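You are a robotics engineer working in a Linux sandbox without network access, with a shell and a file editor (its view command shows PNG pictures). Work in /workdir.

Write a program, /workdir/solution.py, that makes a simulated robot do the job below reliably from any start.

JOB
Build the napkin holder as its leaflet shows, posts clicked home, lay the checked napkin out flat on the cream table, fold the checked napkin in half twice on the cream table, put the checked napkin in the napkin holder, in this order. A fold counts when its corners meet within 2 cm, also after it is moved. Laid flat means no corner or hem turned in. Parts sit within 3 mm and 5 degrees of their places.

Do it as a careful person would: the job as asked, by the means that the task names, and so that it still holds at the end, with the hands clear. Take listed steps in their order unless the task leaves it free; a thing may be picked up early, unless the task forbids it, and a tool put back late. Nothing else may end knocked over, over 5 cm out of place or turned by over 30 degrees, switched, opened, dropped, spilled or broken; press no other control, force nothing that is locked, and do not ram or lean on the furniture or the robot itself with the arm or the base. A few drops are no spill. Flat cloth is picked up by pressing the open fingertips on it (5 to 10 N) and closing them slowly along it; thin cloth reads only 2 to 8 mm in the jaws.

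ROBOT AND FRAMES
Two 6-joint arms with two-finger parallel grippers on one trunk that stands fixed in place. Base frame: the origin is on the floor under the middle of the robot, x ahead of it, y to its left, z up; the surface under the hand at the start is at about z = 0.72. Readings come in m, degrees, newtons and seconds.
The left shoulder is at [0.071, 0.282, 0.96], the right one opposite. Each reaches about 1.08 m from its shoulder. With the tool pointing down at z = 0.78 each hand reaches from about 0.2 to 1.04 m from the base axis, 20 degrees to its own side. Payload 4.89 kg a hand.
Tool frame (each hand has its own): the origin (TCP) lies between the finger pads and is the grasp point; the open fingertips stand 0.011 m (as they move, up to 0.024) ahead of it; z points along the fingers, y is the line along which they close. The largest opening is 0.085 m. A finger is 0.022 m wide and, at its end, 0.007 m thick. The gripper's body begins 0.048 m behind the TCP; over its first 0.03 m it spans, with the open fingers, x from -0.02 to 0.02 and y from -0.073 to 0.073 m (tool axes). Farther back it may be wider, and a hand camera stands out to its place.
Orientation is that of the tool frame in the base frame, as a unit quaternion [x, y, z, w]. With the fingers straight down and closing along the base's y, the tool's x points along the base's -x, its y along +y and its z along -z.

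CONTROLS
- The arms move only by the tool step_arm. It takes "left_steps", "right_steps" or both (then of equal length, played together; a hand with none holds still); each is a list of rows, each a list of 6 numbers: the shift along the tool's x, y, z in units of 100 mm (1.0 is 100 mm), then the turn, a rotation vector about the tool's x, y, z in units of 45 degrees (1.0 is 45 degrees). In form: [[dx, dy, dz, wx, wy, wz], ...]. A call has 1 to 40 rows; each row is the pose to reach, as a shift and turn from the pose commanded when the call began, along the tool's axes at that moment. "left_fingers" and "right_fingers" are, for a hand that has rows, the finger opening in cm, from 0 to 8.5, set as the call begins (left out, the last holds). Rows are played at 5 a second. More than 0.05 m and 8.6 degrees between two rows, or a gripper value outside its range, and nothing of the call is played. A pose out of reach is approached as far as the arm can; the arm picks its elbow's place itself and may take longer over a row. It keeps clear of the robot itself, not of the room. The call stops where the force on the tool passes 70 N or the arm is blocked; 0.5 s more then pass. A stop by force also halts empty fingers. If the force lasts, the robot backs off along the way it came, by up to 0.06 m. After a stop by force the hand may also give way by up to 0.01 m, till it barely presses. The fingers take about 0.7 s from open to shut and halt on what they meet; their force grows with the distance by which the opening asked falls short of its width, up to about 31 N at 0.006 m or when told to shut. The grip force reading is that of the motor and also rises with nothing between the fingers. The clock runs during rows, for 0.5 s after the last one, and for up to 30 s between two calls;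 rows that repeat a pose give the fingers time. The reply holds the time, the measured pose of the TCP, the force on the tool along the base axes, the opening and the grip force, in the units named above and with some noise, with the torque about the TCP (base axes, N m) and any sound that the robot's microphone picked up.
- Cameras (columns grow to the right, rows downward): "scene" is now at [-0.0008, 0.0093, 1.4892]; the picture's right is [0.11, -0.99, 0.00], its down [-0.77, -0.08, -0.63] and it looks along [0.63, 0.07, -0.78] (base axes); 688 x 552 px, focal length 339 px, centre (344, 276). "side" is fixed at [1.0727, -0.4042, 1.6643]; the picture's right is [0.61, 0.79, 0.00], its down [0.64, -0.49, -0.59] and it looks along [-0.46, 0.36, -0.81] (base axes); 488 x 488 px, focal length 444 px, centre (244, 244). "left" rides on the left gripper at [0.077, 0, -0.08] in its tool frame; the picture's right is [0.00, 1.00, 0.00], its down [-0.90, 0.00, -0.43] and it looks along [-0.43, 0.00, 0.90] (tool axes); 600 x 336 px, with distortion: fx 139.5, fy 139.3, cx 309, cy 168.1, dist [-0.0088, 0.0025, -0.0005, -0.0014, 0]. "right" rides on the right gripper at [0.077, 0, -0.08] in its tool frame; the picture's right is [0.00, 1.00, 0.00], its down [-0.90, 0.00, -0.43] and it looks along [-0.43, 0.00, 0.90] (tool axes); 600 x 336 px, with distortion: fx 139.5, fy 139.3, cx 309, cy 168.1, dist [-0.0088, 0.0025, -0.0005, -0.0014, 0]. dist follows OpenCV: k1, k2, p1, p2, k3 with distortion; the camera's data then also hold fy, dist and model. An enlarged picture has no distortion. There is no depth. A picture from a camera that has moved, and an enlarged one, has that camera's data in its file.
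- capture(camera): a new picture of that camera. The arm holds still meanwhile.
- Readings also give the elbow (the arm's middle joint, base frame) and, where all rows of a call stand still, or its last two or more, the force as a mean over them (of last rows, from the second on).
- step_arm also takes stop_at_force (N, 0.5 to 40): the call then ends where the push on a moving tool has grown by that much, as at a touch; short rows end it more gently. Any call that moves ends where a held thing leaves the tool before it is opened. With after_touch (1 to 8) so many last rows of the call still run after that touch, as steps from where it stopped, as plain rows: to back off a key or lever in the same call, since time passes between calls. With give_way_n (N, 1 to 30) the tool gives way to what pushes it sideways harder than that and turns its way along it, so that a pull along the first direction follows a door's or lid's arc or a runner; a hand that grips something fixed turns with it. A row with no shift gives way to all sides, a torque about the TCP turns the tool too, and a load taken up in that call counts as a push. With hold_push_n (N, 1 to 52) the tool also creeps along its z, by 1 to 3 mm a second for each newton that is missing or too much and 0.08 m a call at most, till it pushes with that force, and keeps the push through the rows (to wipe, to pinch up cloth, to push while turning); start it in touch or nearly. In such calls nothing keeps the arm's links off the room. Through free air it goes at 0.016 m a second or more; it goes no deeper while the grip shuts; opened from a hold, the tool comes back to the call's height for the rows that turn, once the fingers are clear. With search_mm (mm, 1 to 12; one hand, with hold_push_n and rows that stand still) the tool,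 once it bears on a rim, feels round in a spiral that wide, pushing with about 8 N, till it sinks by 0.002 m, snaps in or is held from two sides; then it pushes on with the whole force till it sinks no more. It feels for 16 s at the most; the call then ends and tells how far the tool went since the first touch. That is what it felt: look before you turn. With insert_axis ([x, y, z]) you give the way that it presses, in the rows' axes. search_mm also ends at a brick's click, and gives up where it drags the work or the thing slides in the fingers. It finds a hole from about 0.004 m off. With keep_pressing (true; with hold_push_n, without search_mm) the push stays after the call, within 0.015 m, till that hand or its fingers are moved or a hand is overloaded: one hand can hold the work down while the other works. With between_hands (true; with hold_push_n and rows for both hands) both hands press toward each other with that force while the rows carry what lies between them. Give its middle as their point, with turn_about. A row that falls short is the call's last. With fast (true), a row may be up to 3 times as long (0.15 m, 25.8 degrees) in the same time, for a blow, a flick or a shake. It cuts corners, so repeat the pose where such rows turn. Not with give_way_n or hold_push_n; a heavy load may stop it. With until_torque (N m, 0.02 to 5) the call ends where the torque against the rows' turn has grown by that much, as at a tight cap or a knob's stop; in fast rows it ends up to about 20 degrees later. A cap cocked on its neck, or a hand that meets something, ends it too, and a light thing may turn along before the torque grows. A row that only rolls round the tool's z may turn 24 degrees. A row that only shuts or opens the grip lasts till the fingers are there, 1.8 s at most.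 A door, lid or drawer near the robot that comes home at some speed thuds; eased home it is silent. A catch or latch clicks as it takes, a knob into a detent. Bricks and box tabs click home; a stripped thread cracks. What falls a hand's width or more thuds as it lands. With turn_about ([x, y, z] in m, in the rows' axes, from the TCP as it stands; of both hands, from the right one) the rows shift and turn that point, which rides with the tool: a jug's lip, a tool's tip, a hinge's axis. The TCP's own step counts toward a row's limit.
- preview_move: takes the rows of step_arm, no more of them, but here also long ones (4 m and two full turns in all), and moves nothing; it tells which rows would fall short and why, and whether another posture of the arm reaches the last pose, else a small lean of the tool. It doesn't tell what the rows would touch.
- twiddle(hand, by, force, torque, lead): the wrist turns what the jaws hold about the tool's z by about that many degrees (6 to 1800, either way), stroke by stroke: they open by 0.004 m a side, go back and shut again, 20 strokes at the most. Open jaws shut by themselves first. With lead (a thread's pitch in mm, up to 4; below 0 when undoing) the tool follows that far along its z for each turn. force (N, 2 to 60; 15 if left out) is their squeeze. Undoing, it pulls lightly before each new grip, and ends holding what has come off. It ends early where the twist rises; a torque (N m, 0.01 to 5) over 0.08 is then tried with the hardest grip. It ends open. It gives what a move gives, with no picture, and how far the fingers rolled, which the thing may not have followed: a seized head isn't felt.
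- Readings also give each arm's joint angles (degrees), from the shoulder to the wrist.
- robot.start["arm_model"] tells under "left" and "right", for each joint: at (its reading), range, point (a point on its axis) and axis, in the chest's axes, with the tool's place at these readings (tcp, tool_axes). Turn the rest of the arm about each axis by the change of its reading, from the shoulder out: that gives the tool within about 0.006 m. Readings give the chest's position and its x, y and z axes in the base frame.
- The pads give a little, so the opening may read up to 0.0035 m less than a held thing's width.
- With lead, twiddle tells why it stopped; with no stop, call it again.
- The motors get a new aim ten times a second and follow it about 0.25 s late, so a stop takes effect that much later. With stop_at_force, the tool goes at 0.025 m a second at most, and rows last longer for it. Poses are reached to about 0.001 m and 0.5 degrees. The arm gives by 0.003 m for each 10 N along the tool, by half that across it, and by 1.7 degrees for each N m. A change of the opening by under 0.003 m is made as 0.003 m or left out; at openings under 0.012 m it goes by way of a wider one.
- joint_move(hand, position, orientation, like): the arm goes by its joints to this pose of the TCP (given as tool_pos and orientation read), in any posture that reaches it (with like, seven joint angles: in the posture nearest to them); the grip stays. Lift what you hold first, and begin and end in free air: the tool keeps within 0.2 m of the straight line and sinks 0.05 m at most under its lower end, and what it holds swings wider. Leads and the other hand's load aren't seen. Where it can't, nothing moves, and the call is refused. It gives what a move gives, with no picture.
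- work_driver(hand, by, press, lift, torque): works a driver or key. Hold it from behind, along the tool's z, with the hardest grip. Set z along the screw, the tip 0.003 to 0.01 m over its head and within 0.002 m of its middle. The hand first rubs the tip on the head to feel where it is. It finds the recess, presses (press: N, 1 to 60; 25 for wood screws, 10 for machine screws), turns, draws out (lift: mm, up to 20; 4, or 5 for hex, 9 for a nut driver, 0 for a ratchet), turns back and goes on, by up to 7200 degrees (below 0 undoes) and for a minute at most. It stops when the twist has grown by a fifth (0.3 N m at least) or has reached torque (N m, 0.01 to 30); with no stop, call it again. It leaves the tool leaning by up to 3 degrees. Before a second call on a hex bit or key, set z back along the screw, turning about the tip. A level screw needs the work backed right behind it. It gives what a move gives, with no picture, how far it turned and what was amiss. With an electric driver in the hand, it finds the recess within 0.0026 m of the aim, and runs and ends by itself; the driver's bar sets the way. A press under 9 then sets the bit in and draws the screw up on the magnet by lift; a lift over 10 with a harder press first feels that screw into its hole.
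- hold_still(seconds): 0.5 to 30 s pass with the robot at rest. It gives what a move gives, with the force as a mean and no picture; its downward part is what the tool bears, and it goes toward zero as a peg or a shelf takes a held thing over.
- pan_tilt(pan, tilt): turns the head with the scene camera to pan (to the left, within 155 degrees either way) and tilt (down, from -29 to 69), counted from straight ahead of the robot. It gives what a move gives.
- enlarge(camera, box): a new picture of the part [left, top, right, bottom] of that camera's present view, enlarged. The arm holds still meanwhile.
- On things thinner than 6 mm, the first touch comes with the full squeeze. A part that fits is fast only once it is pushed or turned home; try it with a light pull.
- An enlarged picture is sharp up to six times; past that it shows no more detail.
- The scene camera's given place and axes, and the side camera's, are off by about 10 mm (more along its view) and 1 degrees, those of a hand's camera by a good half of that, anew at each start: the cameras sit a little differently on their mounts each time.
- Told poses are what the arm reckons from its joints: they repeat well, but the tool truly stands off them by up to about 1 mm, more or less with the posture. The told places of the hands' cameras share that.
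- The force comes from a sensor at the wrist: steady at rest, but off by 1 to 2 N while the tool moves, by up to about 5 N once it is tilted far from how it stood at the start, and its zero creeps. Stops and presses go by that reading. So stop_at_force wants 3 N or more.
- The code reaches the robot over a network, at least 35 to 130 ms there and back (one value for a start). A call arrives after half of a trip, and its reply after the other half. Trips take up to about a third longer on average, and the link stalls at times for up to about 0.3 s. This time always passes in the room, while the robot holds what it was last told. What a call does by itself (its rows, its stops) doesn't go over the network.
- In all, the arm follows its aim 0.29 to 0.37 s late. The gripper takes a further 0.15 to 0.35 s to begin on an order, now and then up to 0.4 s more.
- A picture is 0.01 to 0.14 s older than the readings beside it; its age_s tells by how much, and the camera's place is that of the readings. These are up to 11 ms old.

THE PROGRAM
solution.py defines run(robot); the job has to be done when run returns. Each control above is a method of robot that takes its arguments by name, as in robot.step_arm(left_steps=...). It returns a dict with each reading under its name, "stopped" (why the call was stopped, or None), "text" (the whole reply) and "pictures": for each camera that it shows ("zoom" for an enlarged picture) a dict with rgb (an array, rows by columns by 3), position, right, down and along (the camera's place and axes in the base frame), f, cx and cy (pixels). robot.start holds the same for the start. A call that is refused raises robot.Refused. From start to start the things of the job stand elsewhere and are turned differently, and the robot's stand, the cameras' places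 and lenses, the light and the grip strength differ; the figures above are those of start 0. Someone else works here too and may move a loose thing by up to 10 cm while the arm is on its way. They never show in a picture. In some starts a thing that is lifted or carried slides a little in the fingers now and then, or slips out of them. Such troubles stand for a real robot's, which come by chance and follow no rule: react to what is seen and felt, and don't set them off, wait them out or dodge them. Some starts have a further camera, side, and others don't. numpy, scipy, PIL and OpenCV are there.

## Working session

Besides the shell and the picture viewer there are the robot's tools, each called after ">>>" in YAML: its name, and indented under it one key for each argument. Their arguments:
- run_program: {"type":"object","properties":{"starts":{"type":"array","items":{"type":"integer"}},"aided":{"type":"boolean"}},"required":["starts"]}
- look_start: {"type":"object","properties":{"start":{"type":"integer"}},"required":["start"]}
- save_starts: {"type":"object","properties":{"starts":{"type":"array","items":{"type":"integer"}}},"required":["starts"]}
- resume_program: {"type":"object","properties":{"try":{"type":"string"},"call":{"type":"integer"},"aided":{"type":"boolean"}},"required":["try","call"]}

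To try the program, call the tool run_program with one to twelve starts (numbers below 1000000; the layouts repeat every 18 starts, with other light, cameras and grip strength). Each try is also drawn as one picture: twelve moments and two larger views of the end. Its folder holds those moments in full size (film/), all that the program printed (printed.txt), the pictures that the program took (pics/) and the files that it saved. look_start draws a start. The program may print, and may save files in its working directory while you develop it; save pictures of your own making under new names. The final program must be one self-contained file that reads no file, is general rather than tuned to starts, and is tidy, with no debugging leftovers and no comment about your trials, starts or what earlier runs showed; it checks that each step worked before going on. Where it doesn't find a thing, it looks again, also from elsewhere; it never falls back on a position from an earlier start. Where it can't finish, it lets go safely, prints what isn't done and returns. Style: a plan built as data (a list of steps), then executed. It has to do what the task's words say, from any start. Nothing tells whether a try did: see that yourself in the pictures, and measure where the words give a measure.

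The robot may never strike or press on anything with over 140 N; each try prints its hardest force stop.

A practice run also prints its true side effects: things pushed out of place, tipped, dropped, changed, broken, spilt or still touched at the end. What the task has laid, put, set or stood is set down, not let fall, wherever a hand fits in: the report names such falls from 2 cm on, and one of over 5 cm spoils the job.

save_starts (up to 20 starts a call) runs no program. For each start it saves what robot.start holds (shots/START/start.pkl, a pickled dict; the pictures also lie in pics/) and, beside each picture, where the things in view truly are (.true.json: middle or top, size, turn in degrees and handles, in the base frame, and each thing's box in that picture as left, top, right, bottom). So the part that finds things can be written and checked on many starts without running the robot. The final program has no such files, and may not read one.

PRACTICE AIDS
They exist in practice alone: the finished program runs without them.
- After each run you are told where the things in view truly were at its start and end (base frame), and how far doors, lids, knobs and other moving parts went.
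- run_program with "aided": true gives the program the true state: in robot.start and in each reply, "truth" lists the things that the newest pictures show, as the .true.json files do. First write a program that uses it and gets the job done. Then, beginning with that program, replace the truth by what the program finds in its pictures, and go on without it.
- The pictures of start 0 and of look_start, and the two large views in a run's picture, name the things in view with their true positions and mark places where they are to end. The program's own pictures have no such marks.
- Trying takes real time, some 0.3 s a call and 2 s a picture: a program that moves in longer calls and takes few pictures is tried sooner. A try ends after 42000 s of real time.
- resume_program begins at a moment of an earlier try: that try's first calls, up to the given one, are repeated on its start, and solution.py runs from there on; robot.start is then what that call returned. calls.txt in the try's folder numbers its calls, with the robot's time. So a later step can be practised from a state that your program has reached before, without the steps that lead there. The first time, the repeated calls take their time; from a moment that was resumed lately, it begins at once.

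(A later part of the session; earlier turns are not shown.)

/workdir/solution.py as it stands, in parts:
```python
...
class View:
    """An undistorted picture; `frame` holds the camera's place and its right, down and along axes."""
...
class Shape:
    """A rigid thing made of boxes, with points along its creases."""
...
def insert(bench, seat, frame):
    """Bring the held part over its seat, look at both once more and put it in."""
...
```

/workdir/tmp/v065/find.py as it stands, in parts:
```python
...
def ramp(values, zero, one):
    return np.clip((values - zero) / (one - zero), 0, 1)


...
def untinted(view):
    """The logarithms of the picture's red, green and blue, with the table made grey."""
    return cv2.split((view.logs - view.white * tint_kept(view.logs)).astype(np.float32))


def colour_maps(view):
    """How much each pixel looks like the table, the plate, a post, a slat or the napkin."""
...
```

```bash
cd /workdir && cat src/flat.py src/outline.py
```

```text
# ---------------------------------------------------------------- turning the napkin on the table

def pivot(bench):
    """The place near the free spot where the napkin has most room to turn."""
    blocks = bench.blocks()[1:]
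    return max((bench.spot + vec(-x, y, 0) for x, y in itertools.product((0, 0.02, 0.04), (0, 0.04, 0.08))),
               key=lambda place: min(leeway(place[None], blocks), 0.24) - 0.3 * norm(place - bench.spot))


def stroke_course(bench, tools, place, spin):
    return (swung(bench, tools, place, spin * share) for share in np.linspace(0, 1, 2 + int(abs(spin) / 15)))


def best_stroke(bench, depth, middle, place, angle):
    """The holds and tools with which both hands can turn the napkin by the largest share of the angle, and that share.
    `depth` tells how far points, counted from the napkin's middle, lie inside it."""
    blocks = bench.blocks()
    for strokes, radius, skew, closing in itertools.product((1, 2, 3, 4), (0.11, 0.08), (0, 20, -20, 40, -40, 60, -60), (0, 90)):
        spin = angle / strokes
        line = 90 - spin / 2 + skew
        offsets = np.outer((radius, -radius), direction(line))
        if abs(spin) / 2 + abs(skew) < 85 and depth(offsets).min() > 0.022 and inside(bench.table, middle + offsets).min() > 0.03:
            holds = {hand: Hold(middle + offset, direction(line + closing), STILL, NARROW) for hand, offset in zip(HANDS, offsets)}
            for _, tools in takes(bench, holds):
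                if passes(bench, tools, stroke_course(bench, tools, place, spin), blocks):
                    return holds, tools, spin
    raise Trouble("the hands cannot turn the napkin")


def turn_napkin(bench, napkin, place, angle):
    """Press both hands on the napkin, slide it to that place and turn it there, stroke by stroke."""
    middle, done = at_height(napkin.middle, TABLE), 0.0
    bench.turns += 1
    while middle is not place or abs(angle - done) > 1:
        holds, tools, spin = best_stroke(
            bench, lambda offsets: napkin.depth(napkin.middle + offsets @ turn(UP, done)), middle, place, angle - done)
        dbg_plan('turn', tools)
        note('plan turn', round(angle), round(spin), place[:2])
        hover(bench, tools, holds)
        press_on(bench, tools, PUSH)
        level = at_height(place, np.mean([fingertips(bench, hand)[2] for hand in HANDS]))
        glide(bench, list(stroke_course(bench, present(bench, HANDS), level, spin)), 0.07, hold_push_n=PUSH)
        move_hands(bench, [raised(present(bench, HANDS), 0.06)], 0.12)
        lift_off(bench, HANDS)
        middle, done, bench.napkin = place, done + spin, place
        bench.hems = [turn(UP, spin) @ hem for hem in bench.hems]
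        bench.trail = None if bench.trail is None else turn(UP, spin) @ bench.trail


# ---------------------------------------------------------------- laying the napkin out flat

LIGHT, NEARLY = 1.7, 0.87
Drape = collections.namedtuple("Drape", "drop span length width")
CONE, TRIANGLE, SQUARE = Drape(0.42, 0, 0.45, 0.18), Drape(0.235, 0.42, 0.25, 0.46), Drape(0.3, 0.29, SIDE, SIDE)
# The stops that draw the napkin onto the table, as (share of the way, share of the drop).
DRAWING = ((0.24, 0.93), (0.52, 0.62), (0.76, 0.35), (1, 0.11), (0.99, 0.02))
# A grasp with a `twist` can be had only once the napkin is turned by that angle.
Grasp = collections.namedtuple("Grasp", "cost shape holds front twist", defaults=(None,))
Landing = collections.namedtuple("Landing", "cost way centre run scraped")
Round = collections.namedtuple("Round", "cost grasp tools spin landing")


def beak_hold(tip, inset=0.028):
    """A pinch that folds the tip along its middle."""
    return Hold(tip.place - tip.out * inset, np.cross(UP, tip.out), STILL, 0.05)


def corner_hold(tip, inset=0.035):
    """A pinch in which the outer finger draws a corner inward."""
    return Hold(tip.place - tip.out * inset, -tip.out, -tip.out * 0.023, 0.046)


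def hem_grasps(bench, napkin, cost, holds, front):
    """The napkin hangs open from the two ends of a hem. They are taken as they lie or after the napkin is turned."""
    for pair in either_hand(*holds):
        yield Grasp(cost, SQUARE, pair, front)
    for way in (0, -90):
        twist, place = wrap(way - heading(front)), pivot(bench)
        spin = turn(UP, twist)
        moved = (hold._replace(point=place + spin @ (hold.point - napkin.middle), across=spin @ hold.across, drag=spin @ hold.drag)
                 for hold in holds)
        for pair in either_hand(*moved):
            yield Grasp(cost + 0.15 + abs(twist) / 1500 + 0.4 * bench.turns, SQUARE, pair, direction(way), twist)


def square_grasps(bench, napkin, stubborn):
    """What is turned in falls open if it hangs at the bottom, so the hem with the truest corners is taken. A corner that
    stays tucked under can be swept out once the napkin is laid on its other face."""
    corners, tips = napkin.corners, napkin.tips()
    inset = variant('inset', (0.035, 0.03))
    gaps = [norm(tip.place - corner) + max(0, abs(tip.angle - 100) - 12) / 1200 for tip, corner in zip(tips, corners)]
    for k in range(4):
        if max(gaps[k], gaps[k - 1]) < 0.085:
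            holds = [corner_hold(tip, inset) if tip.angle > 70 else beak_hold(tip) for tip in (tips[k], tips[k - 1])]
            cost, front = 16 * (gaps[k] + gaps[k - 1]), unit(corners[k] - corners[k - 3])
            yield from hem_grasps(bench, napkin, cost, holds, front)
            if stubborn and napkin.share > NEARLY:
                yield from hem_grasps(bench, napkin, cost - 1.5, holds, -front)


def triangle_grasps(bench, napkin, ends):
    """Where the napkin lies folded from corner to corner, its short sides are hems, and the upper of its two apexes is wanted.
    Which kind of pinch leaves the lower one behind depends on the weave, so they are tried in turn."""
    up = unit(np.cross(UP, ends[0].place - ends[1].place))
    up *= np.sign(up @ (napkin.middle - ends[0].place))
    apex = napkin.tip(up)
    hold = (corner_hold, beak_hold)[len(bench.missed) % 2](napkin.top_corner(apex))._replace(single=True)
    for end, far_end in (ends, ends[::-1]):
        side = apex.place - end.place
        if side @ up > 0.165 and apex.angle < 135 and 0.24 < norm(side) < 0.35:
            cost, front = 0.7 + 6 * abs(SIDE - norm(side)) + max(0, end.angle - 65) / 60, unit(np.cross(UP, side))
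            yield from hem_grasps(bench, napkin, cost, (hold, beak_hold(end)), front * np.sign(front @ (end.place - far_end.place)))


def chord_grasps(bench, napkin):
    """A cone has a corner at each end, and hung from these it becomes a triangle."""
    longest = max((direction(angle) for angle in range(0, 180, 10)), key=lambda way: np.ptp(napkin.rim @ way))
    ends = sorted((napkin.tip(way) for way in (longest, -longest)), key=lambda end: -end.place[1])
    chord = ends[0].place - ends[1].place
    if norm(chord) < 0.36:
        return []
    sides = list(triangle_grasps(bench, napkin, ends)) if 0.38 < napkin.share < 0.65 else []
    cost, holds = 1.9 + 8 * max(0, 0.42 - norm(chord)) + 0.8 * bool(sides), dict(zip(HANDS, map(beak_hold, ends)))
    return sides + [Grasp(cost, TRIANGLE, holds, unit(np.cross(UP, chord)) * sense) for sense in (1, -1)]


def within_walls(bench, hold):
    """The hold, moved off the holder's sides if it lies on the plate."""
    if not on_holder(bench, hold.point):
        return hold
    return hold._replace(point=apply(bench.holder, apply(np.linalg.inv(bench.holder), hold.point).clip(-0.04, 0.04)))


def cone_grasps(bench, napkin):
    """Hung from any tip, the napkin becomes a cone; if no tip can be had, its middle has to do. Where cones do not open
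    it, its layers have to be parted."""
    single = bench.rounds[-2:] == [CONE, CONE] and len(bench.missed) < 3
    knot = napkin.plan.places(np.argwhere(napkin.stripes).mean(0)) if napkin.stripes.any() else napkin.middle
    tips = {tuple(tip.place.round(2)): tip for tip in (napkin.tip(direction(angle)) for angle in range(0, 360, 10))}
    deepest = napkin.plan.places(np.unravel_index(napkin.depths.argmax(), napkin.depths.shape))
    for hand, tip in itertools.product(HANDS, tips.values()):
        free = norm(tip.place - knot) if bench.trail is None else (tip.place - napkin.middle) @ bench.trail
        yield Grasp(3.9 - 4 * min(free, 0.25) + max(0, tip.angle - 85) / 60, CONE, {hand: beak_hold(tip)._replace(single=single)}, tip.out)
    for hand, way in itertools.product(HANDS, (AHEAD, LEFT)):
        yield Grasp(8, CONE, {hand: within_walls(bench, beak_hold(Tip(deepest, way, 360), 0))}, way)


def unfolding_grasps(bench, napkin):
    """A folded napkin falls open when it is lifted by its top layer, on the side where its hems lie."""
    front = unit(sum(bench.hems))
    if len(bench.hems) == 1:
        tips = (napkin.tip(unit(front + np.cross(UP, front) * side)) for side in (1, -1))
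        return hem_grasps(bench, napkin, 0, [corner_hold(tip, 0.045)._replace(single=True) for tip in tips], front)
    tip, misses = napkin.tip(front), len(bench.missed)
    holds = corner_hold(tip), beak_hold(tip, 0.06), corner_hold(tip, 0.1), beak_hold(tip, 0.12)
    hold = within_walls(bench, holds[misses % 4])._replace(single=misses < 4)
    return [Grasp(0, CONE, {hand: hold}, front) for hand in HANDS]


def grasps_on(bench, napkin):
    """The ways to take the napkin, best first. What has been tried in vain since the last cone counts for less."""
    tried = list(itertools.takewhile(lambda shape: shape is not CONE, bench.rounds[::-1]))
    found = [*cone_grasps(bench, napkin), *chord_grasps(bench, napkin), *(unfolding_grasps(bench, napkin) if bench.hems else ()),
             *(square_grasps(bench, napkin, bench.nearly >= 2) if napkin.share > 0.56 else ())]

    def cost(grasp):
        missed = sum(shape is grasp.shape and (grasp.twist is not None or norm(hold.point - place) < 0.03)
                     for hold in grasp.holds.values() for shape, place in bench.missed)
        again = grasp.shape is SQUARE and tried[:1] == [SQUARE] and bench.trail is not None \
            and turn(UP, grasp.twist or 0) @ bench.trail @ grasp.front < -0.7
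        return (grasp.cost + 0.4 * missed + (1.3 * (napkin.share < 0.7) + 0.1 * again) * tried.count(grasp.shape)
                + 4 * (grasp.shape is not SQUARE and napkin.share > 0.75))

    def on_table(hold):
        return inside(bench.table, hold.point + np.outer((-0.03, 0.03), hold.across)).min() > 0.008

    return sorted((grasp._replace(cost=cost(grasp)) for grasp in found if all(map(on_table, grasp.holds.values()))),
                  key=lambda grasp: grasp.cost)


def landings(bench, shape):
    """Where and which way that shape could be drawn onto the table; over its edge is best, which scrapes the cloth smooth."""
    blocks = bench.blocks()[1:]
    for angle, x, y, drag in itertools.product(range(0, 360, 30), (0, -0.04, 0.04), (0, 0.07, 0.14), (0.17, 0.13, 0.09, 0.05, 0.01)):
        way, centre, run = direction(angle), bench.spot + vec(x, y, 0), shape.length / 2 + drag
        foot, rim = rim_of(centre - way * run, way, 0, shape.width), rim_of(centre, way, shape.length, shape.width)
        overhang = -inside(bench.table, foot)
        scraped = bool(overhang.min() > 0.015)
        if (drag < 0.1 or scraped and shape is SQUARE) and (shape is not CONE or overhang.max() < 0) \
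                and clearance(bench, rim, blocks) > 0.005 and leeway(foot, blocks) > 0.015:
            askew = abs(wrap(angle, 90)) / 300 if shape is SQUARE else abs(wrap(angle - 90 * (shape is CONE), 180)) / 100
            yield Landing(1.2 * norm(centre - bench.spot) + max(3 * (0.09 - drag), (drag - 0.09) / 2) + askew
                          + (0.35 if shape is SQUARE else 0.15) * (not scraped) + 5 * max(0, 0.07 - leeway(rim, blocks)),
                          way, centre, run, scraped)


def course(bench, plan, tools, spread=0.0):
    """The stops that hang the napkin up and those that draw it onto the table."""
    shape, (_, way, centre, run, scraped) = plan.grasp.shape, plan.landing
    start, hang = held_line(tools)[0], centre - way * run
    top, length = max(0.33, shape.drop + 0.075), run + shape.length / 2 - 0.035
    lifting = (swung(bench, tools, start + along * (hang - start) + UP * z * top, plan.spin * spun, spread=-0.006)
               for along, z, spun in ((0.02, 0.18, 0), (0.1, 0.5, 0.1), (0.35, 0.85, 0.4), (0.7, 1, 0.75), (1, 1, 1)))
    laying = (swung(bench, tools, hang + way * along * length + UP * z * shape.drop, plan.spin, spread=spread)
              for along, z in ((0, 1.13),) + ((0, 0.88),) * scraped + DRAWING)
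    return lifting, laying


def feasible(bench, plan, start, stops, blocks):
    """Can the hands pass the stops and then open on the table?"""
    stops, kept = itertools.tee(stops)
    if not passes(bench, start, stops, blocks):
        return False
    ends = {hand: shifted(tool, ironing(tool, plan.landing.centre)) for hand, tool in list(kept)[-1].items()}
    return all(bench.room(hand, tool, IRON, blocks[1:]) > 0 for tools in (ends, withdrawn(ends)) for hand, tool in tools.items())


def rounds_for(bench, grasp, places):
    """All the rounds that begin with that grasp, feasible or not."""
    for (cost, tools), landing in itertools.product(takes(bench, grasp.holds), places):
        spin = wrap(heading(landing.way) - heading(grasp.front))
        if abs(spin) < (180 if len(tools) == 1 else 115 if grasp.twist is None else 5):
            yield Round(grasp.cost + 0.1 * cost + landing.cost + abs(spin) / 700, grasp, tools, spin, landing)


def best_round(bench, napkin):
    """The cheapest round that the arms can do."""
    blocks, best = bench.blocks(), None
    places = {shape: list(landings(bench, shape)) for shape in (CONE, TRIANGLE, SQUARE)}
    for grasp in grasps_on(bench, napkin):
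        limit = np.inf if best is None else best.cost
        if grasp.cost > limit:
            break
        for plan in sorted((plan for plan in rounds_for(bench, grasp, places[grasp.shape]) if plan.cost < limit), key=lambda plan: plan.cost):
            tools = dragged(plan.tools, grasp.holds)
            if feasible(bench, plan, tools, itertools.chain(*course(bench, plan, tools, 0.01)), blocks):
                best = plan
                break
    if best is None:
        raise Trouble("no hand reaches the napkin")
    return best


def catch(bench, napkin, hand, tool, hold):
    """Pinch with one hand, with a wider bite each time that the cloth does not buckle; tells whether it has what it wants."""
    inward = unit(at_height(napkin.middle - hold.point, 0))
    for wider in (0, 0.01, 0.02):
        bite = hold.bite + wider
        start = shifted(tool, inward * wider / 2 + tool[:3, 2] * (tip_reach(hold.bite) - tip_reach(bite)))
        if wider:
            glide(bench, [raised({hand: start}, 0.07)], 0.12, fingers=bite)
        caught = pinch(bench, {hand: start}, {hand: hold._replace(drag=hold.drag * bite / hold.bite)},
                       LIGHT if hold.single and not wider else PUSH)
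< truncated lines 256-272 >
...aise Trouble("the fingers did not catch the cloth as they should")
    bench.missed, bench.hems, bench.turns = [], [], 0
    bench.rounds.append(shape)
    bench.flipped = shape is SQUARE and (held_line(plan.tools)[0] - napkin.middle) @ plan.grasp.front < 0
    bench.nearly *= not bench.flipped
    return present(bench, plan.tools)


def spread_out(bench, napkin, plan):
    """One round: pinch the napkin up, let it hang, taut if from two hands, and draw it onto the table."""
    shape, landing = plan.grasp.shape, plan.landing
    dbg_round(plan)
    tools, spread = take_up(bench, napkin, plan), 0.0
    carry(bench, list(course(bench, plan, tools)[0]), 0.2)
    if len(tools) == 2:
        slack = max(0.01, shape.span / 2 - norm(held_line(tools)[1]))
        most = next((most for most in (slack, slack / 2) if feasible(
            bench, plan, present(bench, tools), course(bench, plan, tools, most)[1], bench.blocks())), 0.01)
        spread = draw_taut(bench, most + 0.008) - 0.008
        dbg_hang(bench)
    bench.napkin, bench.trail = landing.centre, -landing.way
    carry(bench, list(course(bench, plan, tools, spread)[1]), 0.16)
    dbg_hands(bench, 'laid', list(tools) if shape is SQUARE else [])
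    iron_out(bench, list(tools), landing.centre)
    lift_off(bench, tools)


def sweeps(bench, napkin):
    """Holds for the places where the cloth falls short of its square: one fingertip holds it down while the other strokes
    outward over what is turned in. Much that is missing lies underneath, and would only be creased, unless the napkin has
    just been turned over."""
    gaps, points, holds = napkin.gaps(), [], []
    faults = [gap for gap, blunt in zip(gaps, napkin.bluntness()) if gap[0] > 0.007 and blunt + gap[0] / 3 > 0.006]
    for gap, point, out in sorted(faults + [gap for gap in gaps[4:] if gap[0] > 0.012], key=lambda gap: -gap[0]):
        ray = point - np.outer(np.arange(np.clip(2 * gap + 0.012, 0.068, 0.13), 0.2, 0.002) - NARROW / 2, out)
        start = ray[np.argmax(napkin.depth(ray) > 0.015)]
        worthwhile = gap < 0.036 and napkin.share > 0.9 or bench.flipped and (point - napkin.middle) @ bench.trail > 0
        if all(norm(point - taken) > 0.07 for taken in points):
            points.append(point)
            if worthwhile and inside(bench.table, point) > 0:
                holds.append(Hold(start, out, out * (WIDE - NARROW) / 2, NARROW, WIDE))
    return holds[:6]


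def pulls(bench, napkin):
    """If the napkin lies askew, the turn in which both hands draw its shorter diagonal out."""
    short, long = sorted(napkin.corners[:2] - napkin.corners[2:], key=norm)
    skew, centre = norm(long) - norm(short), napkin.corners.mean(0)
    holds = [Hold(centre + out * 0.13, np.cross(UP, out), out * (skew / 4 + 0.002), NARROW, NARROW) for out in (unit(short), -unit(short))]
    note('skew', round(skew, 3))
    return [option[1:] for option in two_handed(bench, holds)[:1]] if skew > 0.02 and napkin.share > 0.92 else []


def well_placed(bench, napkin):
    return inside(bench.table, napkin.corners).min() > 0.003 and not (napkin.flat and first_fold(bench, napkin) is None)


def smooth(bench, napkin):
    """Sweep out what is turned in and pull the napkin square, for as long as that helps."""
    before = np.inf
    while napkin.share > (0.78 if bench.flipped else 0.9):
        note('blunt', (1000 * napkin.bluntness()).round(), napkin.flat, 'flipped' * bool(bench.flipped))
        if napkin.share > 0.9 and not well_placed(bench, napkin):
            turn_napkin(bench, napkin, bench.spot + napkin.middle - napkin.corners.mean(0),
                        -wrap(heading(napkin.corners[0] - napkin.corners[1]), 90))
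            napkin, bench.turns = see_napkin(bench), 0
        missing, holds, pull = sum(max(0, gap) for gap, _, _ in napkin.gaps()), sweeps(bench, napkin), pulls(bench, napkin)
        if not holds + pull or missing > 0.8 * before:
            break
        for share, tools in itertools.chain(shared_out(bench, holds), pull):
            dbg_plan('sweep', tools)
            hover(bench, tools, share)
            press_on(bench, tools, PUSH)
            move_hands(bench, [dragged(present(bench, tools), share)], 0.015,
                       fingers=max(hold.end for hold in share.values()), hold_push_n=PUSH)
            move_hands(bench, [raised(present(bench, tools), 0.06)], 0.12)
            lift_off(bench, tools)
        napkin, before = see_napkin(bench), missing
        if napkin.flat and napkin.share > 0.975 and well_placed(bench, napkin):
            break
    bench.nearly += napkin.share > NEARLY
    return napkin


def lay_flat(bench):
    """Spread and smooth the napkin, round by round, till its whole square shows within reach."""
    bench.rounds, bench.missed, bench.turns, bench.nearly, smoothed = [], [], 0, 0, None
    for _ in range(40):
        dbg_cap()
        try:
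            napkin = last_seen(bench)
            if smoothed != len(bench.rounds):
                smoothed = len(bench.rounds)
                napkin = smooth(bench, napkin)
            if napkin.flat and well_placed(bench, napkin):
                bench.seen, bench.hems, bench.flipped = napkin, [], False
                return
            plan = best_round(bench, napkin)
            if plan.grasp.twist is None:
                spread_out(bench, napkin, plan)
            else:
                turn_napkin(bench, napkin, pivot(bench), plan.grasp.twist)
        except Trouble as trouble:
            note('TROUBLE', trouble)
            free_hands(bench)
    raise Trouble("the napkin does not come flat")


# ---------------------------------------------------------------- the napkin's outline

SIDE, CHECK, BLUR = 0.331, 0.083, 0.0035
Tip = collections.namedtuple("Tip", "place out angle")


class Outline:
    """The napkin as it lies, seen from above: `mask` and `shade` are maps on the plan."""

    def __init__(self, plan, mask, shade):
        contours, _ = cv2.findContours(mask.astype(np.uint8), cv2.RETR_EXTERNAL, cv2.CHAIN_APPROX_NONE)
        rim = ndimage.gaussian_filter1d(plan.places(max(contours, key=len)[:, 0, ::-1]), 1.0, axis=0, mode="wrap")
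        along = np.cumsum(np.linalg.norm(rim - np.roll(rim, 1, 0), axis=1))
        self.rim = np.column_stack([np.interp(np.arange(along[0], along[-1], 0.002), along, v) for v in rim.T])
        self.plan, self.mask, self.shade = plan, mask, shade
        self.stripes = mask & (cv2.morphologyEx(shade, cv2.MORPH_TOPHAT, np.ones((7, 7))) > 0.25)
        self.middle = plan.places(np.argwhere(mask).mean(0))
        self.share = mask.sum() * plan.cell ** 2 / SIDE ** 2
        self.depths = (ndimage.distance_transform_edt(mask) - ndimage.distance_transform_edt(~mask)) * plan.cell

    def depth(self, points):
        """How far the points lie inside the outline."""
        return ndimage.map_coordinates(self.depths, self.plan.cells(np.atleast_2d(points)).T, order=1, mode="nearest")

    def edge(self, point, way):
        """Where the cloth ends on the way from the point."""
        ray = point + np.outer(np.arange(0, SIDE, 0.001), unit(way))
        return ray[np.argmax(self.depth(ray) < 0)] - unit(way) * BLUR

    def paleness(self, way):
        """How much paler than the cloth behind it the hem on that side is."""
        across = np.cross(UP, way)
        hem = np.array([self.edge(self.middle + across * np.ptp(self.rim @ across) * k, way) for k in np.linspace(-0.4, 0.4, 25)])
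        outer, inner = (ndimage.map_coordinates(self.shade, self.plan.cells(hem - way * depth).T, order=1) for depth in (0.003, 0.02))
        return np.median(outer) - np.median(inner)

    def tip(self, way):
        """The outline's farthest point that way, the way in which it points and its angle."""
        place, cloth = self.rim[np.argmax(self.rim @ way)], self.plan.places(np.argwhere(self.mask))
        near = cloth[np.linalg.norm(cloth - place, axis=1) < 0.06]
        out = unit(place - near.mean(0))
        return Tip(place - out * BLUR, out, len(near) * self.plan.cell ** 2 / (np.pi * 0.06 ** 2) * 360)

    def top_corner(self, tip):
        """The top layer's corner: that tip, unless two stripes that cross one check from it show it to lie farther in."""
        places = Plan(tip.place, 0.07, 0.002, tip.place[2]).grid().reshape(-1, 3)
        places = places[(np.linalg.norm(places - tip.place, axis=1) < 0.07) & (self.depth(places) > -0.018)]
        stripes, run, fits = ndimage.gaussian_filter(self.stripes.astype(float), 1.5), np.arange(0.012, 0.145, 0.004), []
        for angle, skew in itertools.product(range(-27, 28, 3), (-4, -2, 0, 2, 4)):
            a, b = (direction(heading(-tip.out) + angle + side * (45 + skew)) for side in (1, -1))
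            lines = places[:, None, None] + np.array([CHECK * a + np.outer(run, b), CHECK * b + np.outer(run, a)])
            found = ndimage.map_coordinates(stripes, np.moveaxis(self.plan.cells(lines), -1, 0), order=1).mean(2)
            scores = np.sqrt(found.prod(1)) - 2.5 * np.linalg.norm(places - tip.place, axis=1)
            fits.append((scores.max(), Tip(places[scores.argmax()] + unit(a + b) * BLUR, -unit(a + b), 90 + 2 * skew)))
        score, corner = max(fits, key=lambda fit: fit[0])
        return corner if score > 0.3 and norm(corner.place - tip.place) > 0.02 and self.depth(corner.place)[0] > 0.01 else tip

    def band(self, angle):
        """The middle of the napkin along that heading if its hems ran across it, and how well the stripes agree."""
        normal = direction(angle)
        rim = (self.rim - self.middle) @ normal
        stripes = (self.plan.places(np.argwhere(self.stripes)) - self.middle) @ normal
        spare = (SIDE - np.ptp(rim)) / 2
        middles = (rim.max() + rim.min()) / 2 + np.linspace(-1, 1, 41) * max(spare, 0)

        def near(values, line):
            return np.exp(-((values - middles[:, None] - line) / 0.005) ** 2).sum(1)

        scores = sum(near(stripes, k * CHECK) for k in (-1, 0, 1)) + sum(near(rim, k * SIDE / 2) for k in (-1, 1))
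        return scores.max() * ramp(spare, -0.02, -0.003), angle, middles[scores.argmax()]

    def corners(self):
        """Where the four corners would be, in turn, if nothing were turned in."""
        first = max(self.band(angle) for angle in np.arange(0, 180, 1.5))
        first = max(self.band(first[1] + angle) for angle in np.arange(-1, 1.1, 0.5))
        second = max(self.band(first[1] + 90 + angle) for angle in np.arange(-8, 8.1, 0.5))
        normals = np.array([direction(first[1]), direction(second[1]), UP])
        return np.array([self.middle + np.linalg.solve(normals, (first[2] + a * SIDE / 2, second[2] + b * SIDE / 2, 0))
                         for a, b in ((1, 1), (-1, 1), (-1, -1), (1, -1))])

    def gaps(self):
        """Points along the hems' proper places, corners first, as (distance from the cloth, point, way out)."""
        centre, found = self.corners.mean(0), []
        for share, (corner, following) in itertools.product(np.arange(8) / 8, zip(self.corners, np.roll(self.corners, -1, 0))):
            point = corner + share * (following - corner)
            out = unit((corner + following) / 2 - centre) if share else unit(corner - centre)
            nearest = self.rim[np.linalg.norm(self.rim - point, axis=1).argmin()]
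            found.append((-self.depth(point)[0], point, unit(out * 0.008 + point - nearest)))
        return found

    def bluntness(self):
        """How far each corner falls short of the place where the two hems beside it would meet."""
        steps, meetings = np.arange(0.055, 0.16, 0.01), []
        for k, corner in enumerate(self.corners):
            lines = [(UP, 0)]
            for along in (unit(self.corners[k - 1] - corner), unit(self.corners[k - 3] - corner)):
                out = np.cross(UP, along) * np.sign(np.cross(UP, along) @ (corner - self.middle))
                slope, offset = np.polyfit(steps, [(self.edge(corner + along * step - out * 0.06, out) - corner) @ out for step in steps], 1)
                lines.append((out - along * slope, offset))
            meetings.append(corner + np.linalg.solve(*zip(*lines)))
        return -self.depth(meetings)

    def tips(self):
        return [self.tip(unit(corner - self.corners.mean(0))) for corner in self.corners]

    def flat(self):
        """Does the whole square show, with no corner or hem turned in?"""
        if self.share < 0.945 or max(gap for gap, _, _ in self.gaps()) > 0.02:
            return False
        tips = [tip.place for tip in self.tips()]
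        return self.bluntness().max() < 0.007 and min(norm(tips[k] - tips[k - 1]) for k in range(4)) > SIDE - 0.025

    def box(self):
        """The middle of the smallest rectangle around the outline and its two sides as vectors, the longer first."""
        corners = self.plan.places(cv2.boxPoints(cv2.minAreaRect(self.plan.cells(self.rim).astype(np.float32))))
        return corners.mean(0), *sorted((corners[1] - corners[0], corners[2] - corners[1]), key=norm, reverse=True)

    def measures(self, length, width, over):
        """Is it a rectangle of that size, larger by `over` at most?"""
        _, long, short = self.box()
        return (all(-0.035 < excess < over for excess in (norm(long) - length, norm(short) - width))
                and self.share * SIDE ** 2 > 0.85 * norm(long) * norm(short))


def blueness(view, points):
    """How much bluer than the table the points look; NaN where they are out of the picture or behind the fingers."""
    red, _, blue = untinted(view)
    rays = (points - view.place) @ view.fingers[0][1][:3, :3]
    return np.where(-rays[..., 0] < 0.65 * rays[..., 2], view.sample(view.project(points), blue - red), np.nan)


def trace(view, middle, allowed):
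    """The outline of the napkin about the middle and at its height, or None, and whether all of it shows. `allowed` tells
    at which points it may lie."""
    plan = Plan(middle, 0.45, 0.002, middle[2] + 0.003)
    places = plan.grid()
    blue, red = blueness(view, places), np.nan_to_num(plan.draw(view, view.logs[..., 0]))
    shown, pale = np.isfinite(blue), red > np.percentile(view.logs[..., 0], 90) - 0.65
    # The stripes are hardly bluer than the plate, but far paler.
    blue = np.where(shown & allowed(places) & (pale | (blue > 0.42)), blue, 0)
    core = ndimage.binary_opening(blue > 0.42, iterations=2)
    labels, count = ndimage.label(ndimage.binary_dilation(core, iterations=5))
    if not count:
        return None, False
    near = labels == 1 + ndimage.sum(core, labels, range(1, count + 1)).argmax()
    mask = ndimage.binary_fill_holes(ndimage.binary_closing(near & (blue > 0.15), iterations=2))
    mask = ndimage.binary_opening(mask)
    if mask.sum() * plan.cell ** 2 < 0.004:
        return None, False
    return Outline(plan, mask, red), bool(ndimage.binary_erosion(shown, iterations=3)[mask].all())
```

```bash
cd /workdir && python3 rs.py 065 v | cut -c1-220; grep -h ">> room" runs/065_*/log.txt
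```

```text
20 c:50 t:47>45/0 db:81>84/69 dd:98>99/9 c:43 t:48>49/0 bd:77>80/57 dd
21 c:38 t:44>44/0 bd! bb! bd:44>44/0 bd:41 c:45 t:42 t:42>40/0 c:25 c:36 t:48>46/0 bd
22 c:18>17/0 c:32 c:48 t:46 db:82 dd! c:32 c:44 t:48 bd:84>85/40 dd:93>93/25 dd:99>100/9
23 c:45 c:47 t:52>43/0 c:42 t:48>49/0 bd:92>78/104 dd~! c:32 c:34 c! c! c! c:40 c:37 c! c! c! c
24 c:36 t:50>53/0 db~:92>92/27 dd:97>99/10 c! c:40 t:46>47/0 bd:51 bd
25 c:27 c:28 c! c:28 c:30 t:48>46/0 c:51 t:47>41/0 bd:68 dd:89>91/48 dd:93>98/20 dd:78>68/93 t
26 c:32 c:32 t:49>49/0 bd:86 dd:90>92/50 dd:101>101/8 dd:84>82/62 dd:98>101/6
27 c:42 t:48>45/0 db:95>100/11 c! c:47 t:50>46/0 db:81
28 c:38 t:45>44/0 db:95>100/5 c:40 t:53>53/0 bd
29 c:38 t:53>50/0 db:98>99/10 c:46 c:37 c! c! c! c:34 c! c! c! c
30 c:41 t:48 db:98>100/12 c:52 t:48 db:93>101/4
31 c:46 t:50>49/0 bd:74>77/88 dd:94>100/13 c! c! c:25 c:42 t:46
('<.8', '', 'dd', '') 1 fail 1 after [] bestgap []
('<.8', '', 'dd', 'scr') 3 fail 1 after [89, 94] bestgap [13, 33]
('<.93', '', 'dd', 'scr') 8 fail 1 after [90, 93, 93, 97, 98, 98, 101] bestgap [6, 8, 9, 10, 16, 25, 43]
('good', '', 'dd', 'scr') 3 fail 0 after [78, 84, 99] bestgap [9, 62, 64]
('tri', '', 'bb', 'scr') 1 fail 1 after [] bestgap []
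('tri', '', 'bd', '') 1 fail 0 after [92] bestgap [25]
('tri', '', 'bd', 'scr') 21 fail 4 after [41, 44, 51, 68, 74, 77, 81, 81, 82, 84, 86, 92, 93, 95, 95, 98, 98] bestgap [4, 5, 10, 11, 11, 36, 36, 40, 56, 64, 81, 84, 88, 93, 1000, 1000, 1000]
   >> room [0.7295 0.0297 0.72  ] run 0.45 shift 0.445 back 0.9842094929430856 0.27466888599389294 holder [0.7895 0.0447 0.732 ]
   >> room [0.8197 0.0315 0.72  ] run 0.45 shift 0.445 back 1.0503407941694967 2.0 holder [0.7897 0.0465 0.732 ]
   >> room [ 0.6208 -0.0347  0.72  ] run 0.45 shift 0.009999999999999842 back 0.7663508116977085 -0.36967955283458875 holder [ 0.5908 -0.4547  0.732 ]
   >> room [0.763  0.2889 0.72  ] run 0.018000000000000006 shift 0.018000000000000006 back 0.9890994566526005 -0.011131888674483465 holder [ 0.838  -0.0561  0.732 ]
   >> room [0.6455 0.1759 0.72  ] run 0.45 shift 0.24999999999999994 back 0.7128604266592108 -0.06414458030873839 holder [ 0.5405 -0.0041  0.732 ]
   >> room [0.6791 0.34   0.72  ] run 0.023000000000000038 shift 0.023000000000000038 back 0.8990682273120424 -3.638050662381834e-05 holder [ 0.7391 -0.005   0.732 ]
   >> room [0.6409 0.0459 0.72  ] run 0.45 shift 0.43 back 0.8460850977790184 0.01094935057154876 holder [0.6709 0.0459 0.732 ]
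   >> room [0.7302 0.0312 0.72  ] run 0.45 shift 0.445 back 0.9770314611604933 0.06624860127607023 holder [0.7902 0.0462 0.732 ]
   >> room [0.7633 0.0319 0.72  ] run 0.45 shift 0.445 back 1.0533112658951622 2.0 holder [0.7333 0.0469 0.732 ]
   >> room [0.63   0.0591 0.72  ] run 0.45 shift 0.415 back 0.8375844225267176 0.16905770688303454 holder [0.69   0.0441 0.732 ]
   >> room [0.6351 0.0504 0.72  ] run 0.45 shift 0.025000000000000078 back 0.7551191653023024 -0.22463068367965525 holder [ 0.5901 -0.3546  0.732 ]
   >> room [0.6947 0.0243 0.72  ] run 0.45 shift 0.3999999999999999 back 0.944726061877003 -0.08571000050729673 holder [ 0.7397 -0.0057  0.732 ]
```

```bash
cd /workdir && ls runs/065_start123/*map* runs/065_start125/*map*; ./mont.py out 3 0.7 runs/065_start123/d*_map.jpg runs/065_start125/d*_map.jpg; grep -n "def colour_maps" -A32 src/find.py src/eye.py | cut -c1-200
```

```text
runs/065_start123/d065_map.jpg
runs/065_start123/d065_map.pkl
runs/065_start123/d066_map.jpg
runs/065_start123/d066_map.pkl
runs/065_start123/d067_map.jpg
runs/065_start123/d067_map.pkl
runs/065_start125/d067_map.jpg
runs/065_start125/d067_map.pkl
runs/065_start125/d068_map.jpg
runs/065_start125/d068_map.pkl
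runs/065_start125/d069_map.jpg
runs/065_start125/d069_map.pkl
src/find.py:26:def colour_maps(view):
src/find.py-27-    """How much each pixel looks like the table, the plate, a post, a slat or the napkin."""
src/find.py-28-    red, green, blue = (cv2.GaussianBlur(colour, (0, 0), 0.8) for colour in untinted(view))
src/find.py-29-    warm, pink = red - blue, red + blue - 2 * green
src/find.py-30-    light = green - np.percentile(green, 90)
src/find.py-31-    return {"table": ramp(abs(warm), 0.11, 0.06) * ramp(abs(pink), 0.08, 0.04) * ramp(light, -0.9, -0.6),
src/find.py-32-            PLATE: ramp(warm, -0.07, -0.13) * ramp(warm, -0.4, -0.3) * ramp(pink, -0.04, 0),
src/find.py-33-            POST: ramp(pink, 0.02, 0.07) * ramp(pink, 0.42, 0.32) * ramp(warm, -0.13, -0.03),
src/find.py-34-            SLAT: ramp(warm, 0.15, 0.28) * ramp(pink, 0.06, 0.01),
src/find.py-35-            "napkin": ramp(warm, -0.28, -0.38)}
src/find.py-36-
src/find.py-37-
src/find.py-38-class Plan:
src/find.py-39-    """A square map of a level plane; rows run along x and columns along y."""
src/find.py-40-
src/find.py-41-    def __init__(self, middle, half, cell, z=TABLE):
src/find.py-42-        self.cell, self.count = cell, int(2 * half / cell)
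src/find.py-43-        self.origin = vec(middle[0] - half, middle[1] - half, z)
src/find.py-44-
src/find.py-45-    def places(self, cells):
src/find.py-46-        return self.origin + np.insert(np.asarray(cells, float), 2, 0, axis=-1) * self.cell
src/find.py-47-
src/find.py-48-    def cells(self, places):
src/find.py-49-        return (np.asarray(places) - self.origin)[..., :2] / self.cell
src/find.py-50-
src/find.py-51-    def grid(self):
src/find.py-52-        return self.places(np.indices((self.count,) * 2).transpose(1, 2, 0))
src/find.py-53-
src/find.py-54-    def draw(self, view, image):
src/find.py-55-        return view.sample(view.project(self.grid()), image)
src/find.py-56-
src/find.py-57-
src/find.py-58-def lookup(view, mask, points, unseen):
```

View /workdir/tmp/out.png

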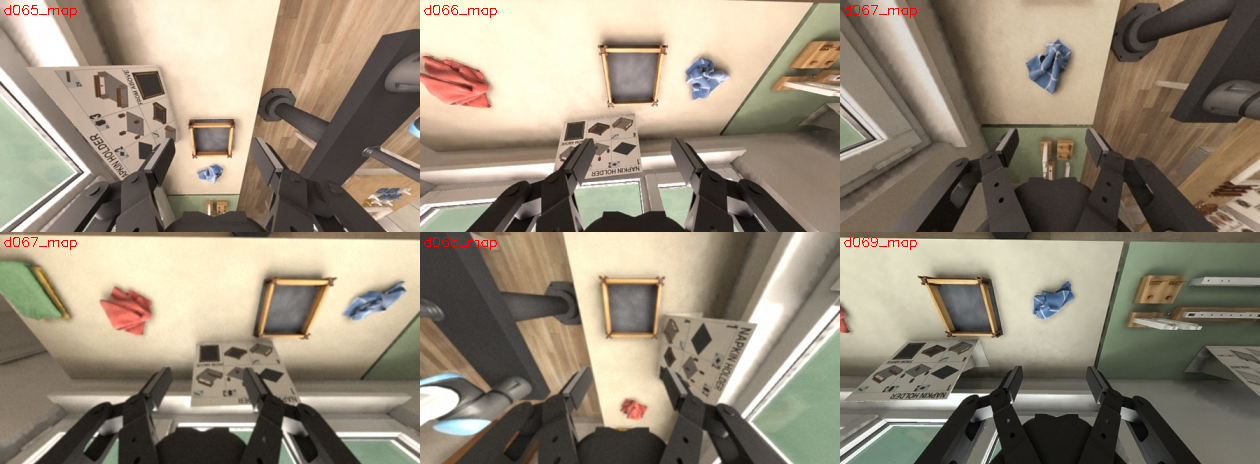

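```bash
cd /workdir && ./mkdev.sh && sed -n 1,25p src/find.py && cat st.py | head -50 && cat > tmp/sv.py <<'E'
import sys,glob,pickle,numpy as np,cv2
sys.path.insert(0,'/workdir')
import solution as S
def load(f):
    d=pickle.load(open(f,'rb'))[0]
    v=S.View.__new__(S.View); v.__dict__.update(d); v.fingers=[(S.Shape(b),f) for b,f in d['fingers']]
    v.logs=np.log(cv2.GaussianBlur(v.rgb.astype(np.float32),(0,0),0.7)+12); return v
ims=[]
for r in sys.argv[1:]:
    row=[]
    for f in sorted(glob.glob(f'runs/{r}/d*_map.pkl')):
        v=load(f); m=S.colour_maps(v); red,green,blue=(cv2.GaussianBlur(c,(0,0),.8) for c in S.untinted(v))
        grain=np.hypot(*np.gradient(cv2.GaussianBlur(v.logs[...,1],(0,0),0.8)))
        row.append((np.dstack([S.ramp(abs(red-blue),.11,.06),S.ramp(abs(red+blue-2*green),.08,.04),S.ramp(grain,.05,.025)])*255).astype(np.uint8)); print(f,v.white,(v.rgb.max(2)>=254).mean())
    ims.append(np.hstack(row))
cv2.imwrite('tmp/a.png',cv2.resize(np.vstack(ims),None,fx=.7,fy=.7))
E
python3 tmp/sv.py 065_start123 065_start125
```

```text
# ---------------------------------------------------------------- finding things

def ramp(values, zero, one):
    return np.clip((values - zero) / (one - zero), 0, 1)


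def tint_kept(logs):
    """The share of their tint that colours keep; the camera washes it out of the brightest."""
    return ramp(logs[..., 1:2], np.log(268), np.log(225))


def table_white(view):
    """The table's tint, taken from the brightest of what lies below the camera."""
    colours = Plan(view.place, 0.6, 0.01).draw(view, view.logs).reshape(-1, 3)
    colours = colours[(colours[:, 1] > np.nanpercentile(colours[:, 1], 95) - 0.22) & (tint_kept(colours)[:, 0] > 0.5)]
    return np.median((colours - colours.mean(1, keepdims=True)) / tint_kept(colours), axis=0)


def untinted(view):
    """The logarithms of the picture's red, green and blue, with the table made grey."""
    return cv2.split((view.logs - view.white * tint_kept(view.logs)).astype(np.float32))


"recorded state -> bench"
import sys; sys.path.insert(0,'/workdir')
import ds,types,time,pickle,cv2,glob
from ds import *
G=load('core','eye','fit','find','outline','bench','build','hands','room','flat','fold'); G['variant']=lambda n,o:o[0]; G['note']=lambda *a:None; ds.g.update(G); globals().update(G)
S0=pickle.load(open('/workdir/shots/0/start.pkl','rb'))
def bench_of(s):
    if isinstance(s,str): s=pickle.load(open(s,'rb'))
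    b=Bench(types.SimpleNamespace(start=S0))
    b.table,b.holder,b.spot,b.trail=s['table'],s['holder'],s['spot'],s['trail']; b.back,b.back_end=s['back']; b.fitted={k:(POST if k[0]=='post' else SLAT) for k in SEATS}
    b.hems=s.get('more',{}).get('hems',[])
    return b
def layouts():
    "one bench per layout"
    out={s%18:bench_of(sorted(glob.glob(f'/workdir/runs/062_start{s}/d*_state.pk'))[0]) for s in range(84,96)}
    for f in sorted(glob.glob('/workdir/runs/0[6-9]*_start*/'),reverse=True):
        k=int(f.split('start')[1].split('/')[0].split('_')[0])%18; p=sorted(glob.glob(f+'d*_state.pk'))
        if k not in out and p:
            try: out[k]=bench_of(p[0])
            except Exception: pass
    return dict(sorted(out.items()))
def synth(c,yaw,a=.331,b=.331):
    plan=Plan(c,.45,.002,TABLE+.003); L=(plan.grid()-c)@turn(UP,yaw); m=(abs(L[...,0])<a/2+.002)&(abs(L[...,1])<b/2+.002)
    return Outline(plan,m,(m&((abs(wrap(L[...,0],.083))<.003)|(abs(wrap(L[...,1],.083))<.003))&(np.abs(L[...,:2]).max(-1)<.162)&(np.abs(L[...,:2]).min(-1)<.12)).astype(np.float32))
runs/065_start123/d065_map.pkl [ 0.1184  0.0104 -0.1294] 0.15668172690763052
runs/065_start123/d066_map.pkl [ 0.1184  0.0104 -0.1294] 0.2706375502008032
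runs/065_start123/d067_map.pkl [ 0.1125  0.0209 -0.1325] 0.0
runs/065_start125/d067_map.pkl [ 0.1225  0.0287 -0.1502] 0.14839357429718875
runs/065_start125/d068_map.pkl [ 0.1225  0.0287 -0.1502] 0.09168172690763052
runs/065_start125/d069_map.pkl [ 0.0527  0.0333 -0.0872] 0.00553714859437751
```

View /workdir/tmp/a.png

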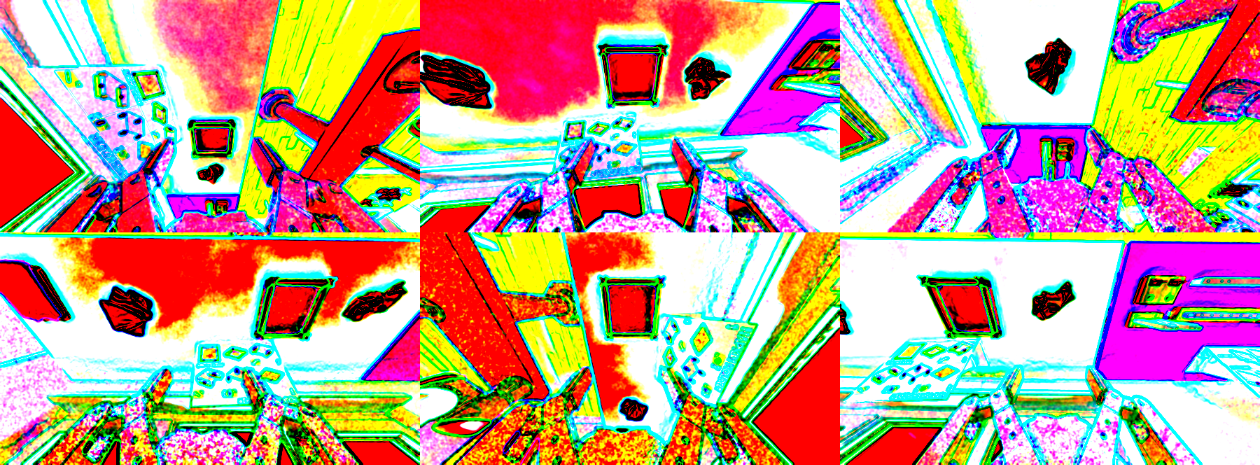

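```bash
cd /workdir && cat > tmp/sv2.py <<'E'
import sys,glob,pickle,numpy as np,cv2
for f in sorted(glob.glob('runs/06[345]_*/d*_map.pkl')):
    d=pickle.load(open(f,'rb'))[0]; im=cv2.GaussianBlur(d['rgb'].astype(np.float32),(0,0),1.2)[:200].reshape(-1,3)
    if (im[:,1]>222).mean()<.03: continue
    print(f[5:22],d['white'].round(2),' '.join('%s'%(np.median(im[abs(im[:,1]-g)<2],0).round().astype(int) if (abs(im[:,1]-g)<2).sum()>300 else '-') for g in (180,200,210,220,230,238,246,252)))
E
python3 tmp/sv2.py; grep -n "tint_kept\|untinted\|\.white" src/{eye,fit,find,outline,bench,build,room}.py
```

```text
063_start100/d061 [ 0.1   0.02 -0.12] [196 180 154] [208 200 190] [215 210 203] [222 220 217] [227 229 233] - - -
063_start101/d062 [ 0.12  0.01 -0.13] [205 180 153] [226 200 171] [236 210 180] - [246 230 218] [251 238 227] [253 246 237] [254 253 248]
063_start101/d063 [ 0.12  0.01 -0.13] [203 180 155] [224 200 173] [234 210 182] [243 220 190] - - - [254 253 248]
063_start101/d064 [ 0.1   0.01 -0.11] [193 180 162] [213 200 180] [224 210 189] [235 220 198] [244 230 207] [250 238 214] [248 246 245] [254 253 252]
063_start102/d063 [ 0.07  0.02 -0.09] [189 180 161] [210 200 179] [220 210 188] [229 220 197] [238 229 206] - - -
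063_start105/d069 [ 0.09  0.01 -0.11] [191 179 165] [214 200 181] [225 210 190] [237 220 197] [247 230 205] [254 238 211] [255 245 221] [254 253 251]
063_start105/d070 [ 0.09  0.01 -0.11] [195 180 159] [217 200 177] [227 210 187] [236 220 195] [245 230 205] - - -
063_start105/d071 [ 0.1   0.02 -0.12] [193 180 162] [215 200 180] [225 210 189] [233 219 198] [236 230 226] [244 238 235] [250 246 243] [254 253 251]
063_start107/d063 [ 0.07  0.02 -0.09] [186 180 159] [210 200 179] - [223 220 216] - [241 238 234] [247 246 244] [253 253 252]
063_start97/d069_ [ 0.12  0.01 -0.13] [204 180 156] [226 200 174] [238 210 183] [247 220 192] [254 230 200] [254 237 207] - -
063_start97/d070_ [ 0.09  0.01 -0.11] [191 180 160] [215 200 179] [226 210 189] [236 220 197] [247 230 207] [254 238 213] [255 246 221] [255 251 226]
064_start109/d071 [ 0.07  0.03 -0.1 ] [187 180 158] [208 200 175] [217 210 185] [226 220 194] [235 230 205] [240 237 215] - -
064_start109/d072 [ 0.06  0.02 -0.08] [186 180 165] [207 200 178] [217 210 187] [227 220 196] [236 230 204] [243 238 211] [252 246 219] [254 253 227]
064_start109/d073 [ 0.06  0.02 -0.08] [186 180 162] [207 200 177] [217 210 185] [227 220 195] [236 230 204] [243 238 212] [251 246 219] [254 251 225]
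064_start110/d082 [ 0.08  0.04 -0.12] [189 180 154] [211 200 173] [220 210 182] [229 220 191] [238 230 202] [244 238 211] [250 246 222] [252 251 228]
064_start110/d083 [ 0.11  0.03 -0.13] [196 180 154] [216 200 173] [225 210 182] [235 220 191] [243 230 202] [249 238 211] [254 246 220] [254 253 253]
064_start110/d084 [ 0.11  0.03 -0.13] [194 180 154] [215 200 171] [224 210 181] [233 220 192] [241 230 204] [245 237 213] - -
064_start111/d068 [ 0.1   0.01 -0.11] [198 180 159] [219 200 178] [230 210 187] [240 220 196] [251 230 205] [254 238 211] - -
064_start112/d065 [ 0.04  0.04 -0.07] [180 180 159] [200 200 178] [210 210 187] [220 220 196] [230 230 205] [236 238 213] [244 246 220] [250 253 227]
064_start113/d079 [ 0.17  0.01 -0.18] [208 180 154] [231 200 171] [241 210 180] [251 221 189] [255 229 197] - - -
064_start114/d066 [ 0.1   0.02 -0.11] [194 180 158] [216 200 177] [226 210 185] [237 220 194] [247 230 203] [254 238 210] [254 246 218] [254 252 223]
064_start114/d067 [ 0.1   0.02 -0.11] [194 180 159] [216 200 177] [226 210 186] [236 220 195] [245 230 203] - - -
064_start116/d065 [ 0.08  0.01 -0.09] [195 180 163] [216 200 181] [227 210 190] [237 220 200] [246 230 208] - - -
064_start119/d067 [ 0.08  0.02 -0.1 ] [192 180 157] [212 200 176] [223 210 184] [232 220 192] [234 230 221] [241 238 230] [248 246 240] [253 253 250]
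064_start119/d068 [ 0.08  0.02 -0.1 ] [191 180 158] [213 200 175] [223 210 184] [230 219 191] [234 230 221] [241 238 231] [247 246 241] [253 253 250]
064_start119/d069 [ 0.13  0.03 -0.16] [197 180 153] [219 200 170] [230 210 179] [241 220 188] [251 230 196] [254 238 203] [252 246 232] [254 253 251]
065_start121/d070 [ 0.07  0.03 -0.1 ] [191 180 156] [210 200 174] [219 210 184] [227 221 197] - - - -
065_start121/d071 [ 0.07  0.04 -0.11] [189 180 155] [208 200 173] [219 210 182] [227 220 191] [236 230 201] [243 238 209] [249 246 217] [254 252 225]
065_start121/d072 [ 0.07  0.04 -0.11] [187 180 156] [206 200 173] [215 210 184] [223 220 195] - - - -
065_start122/d063 [ 0.01  0.03 -0.03] [178 180 168] [197 200 188] [207 210 197] [217 220 206] [226 230 216] [234 238 223] [241 245 230] -
065_start123/d065 [ 0.12  0.01 -0.13] [206 180 155] [220 200 172] [234 210 183] [245 220 193] [253 230 203] [254 239 210] [255 246 220] [254 252 248]
065_start123/d066 [ 0.12  0.01 -0.13] [201 180 153] [228 200 173] [239 210 181] [248 220 189] [254 230 199] [255 238 208] [255 246 217] [255 253 225]
065_start125/d067 [ 0.12  0.03 -0.15] [197 180 150] [218 200 169] [229 210 177] [239 220 186] [250 230 195] [254 238 201] [254 246 208] [254 251 213]
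065_start125/d068 [ 0.12  0.03 -0.15] [195 180 154] [217 200 172] [228 210 180] [239 220 188] [248 230 195] [254 238 202] [254 246 209] [254 253 252]
065_start125/d069 [ 0.05  0.03 -0.09] [185 180 159] [205 200 176] [214 210 185] [223 220 193] - - - -
065_start129/d081 [ 0.02  0.01 -0.03] [183 180 172] [203 200 192] [213 210 201] [222 220 212] [233 230 220] [238 237 227] - -
065_start129/d082 [ 0.08 -0.   -0.08] [194 180 166] [216 200 186] [226 210 196] [236 220 205] [247 230 215] [254 238 222] [254 246 230] [254 252 235]
065_start129/d083 [ 0.08 -0.   -0.08] [193 180 168] [215 200 187] [225 210 196] [236 220 206] [246 230 215] [254 238 222] - -
065_start130/d073 [ 0.11  0.03 -0.14] [193 180 157] [214 200 174] [223 210 183] [232 220 192] [242 230 202] - - -
065_start131/d067 [ 0.09  0.02 -0.11] [195 180 158] [216 200 175] [226 210 184] [228 220 211] [237 230 221] [245 238 230] [251 246 239] [254 253 250]
src/eye.py:9:        self.rgb, self.white = picture["rgb"], white
src/eye.py:48:        self.trim, self.white = np.eye(4), None
src/eye.py:64:        view = View({**picture, "position": place}, self.trim, self.white)
src/eye.py:66:        if self.white is None:
src/eye.py:67:            view.white = self.white = table_white(view)
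src/find.py:9:def tint_kept(logs):
src/find.py:17:    colours = colours[(colours[:, 1] > np.nanpercentile(colours[:, 1], 95) - 0.22) & (tint_kept(colours)[:, 0] > 0.5)]
src/find.py:18:    return np.median((colours - colours.mean(1, keepdims=True)) / tint_kept(colours), axis=0)
src/find.py:21:def untinted(view):
src/find.py:23:    return cv2.split((view.logs - view.white * tint_kept(view.logs)).astype(np.float32))
src/find.py:28:    red, green, blue = (cv2.GaussianBlur(colour, (0, 0), 0.8) for colour in untinted(view))
src/outline.py:131:    red, _, blue = untinted(view)
src/build.py:11:        view.white = table_white(view)
src/build.py:27:    out, eye.white = heading(middle - bench.rig.arms[hand].root), None
```

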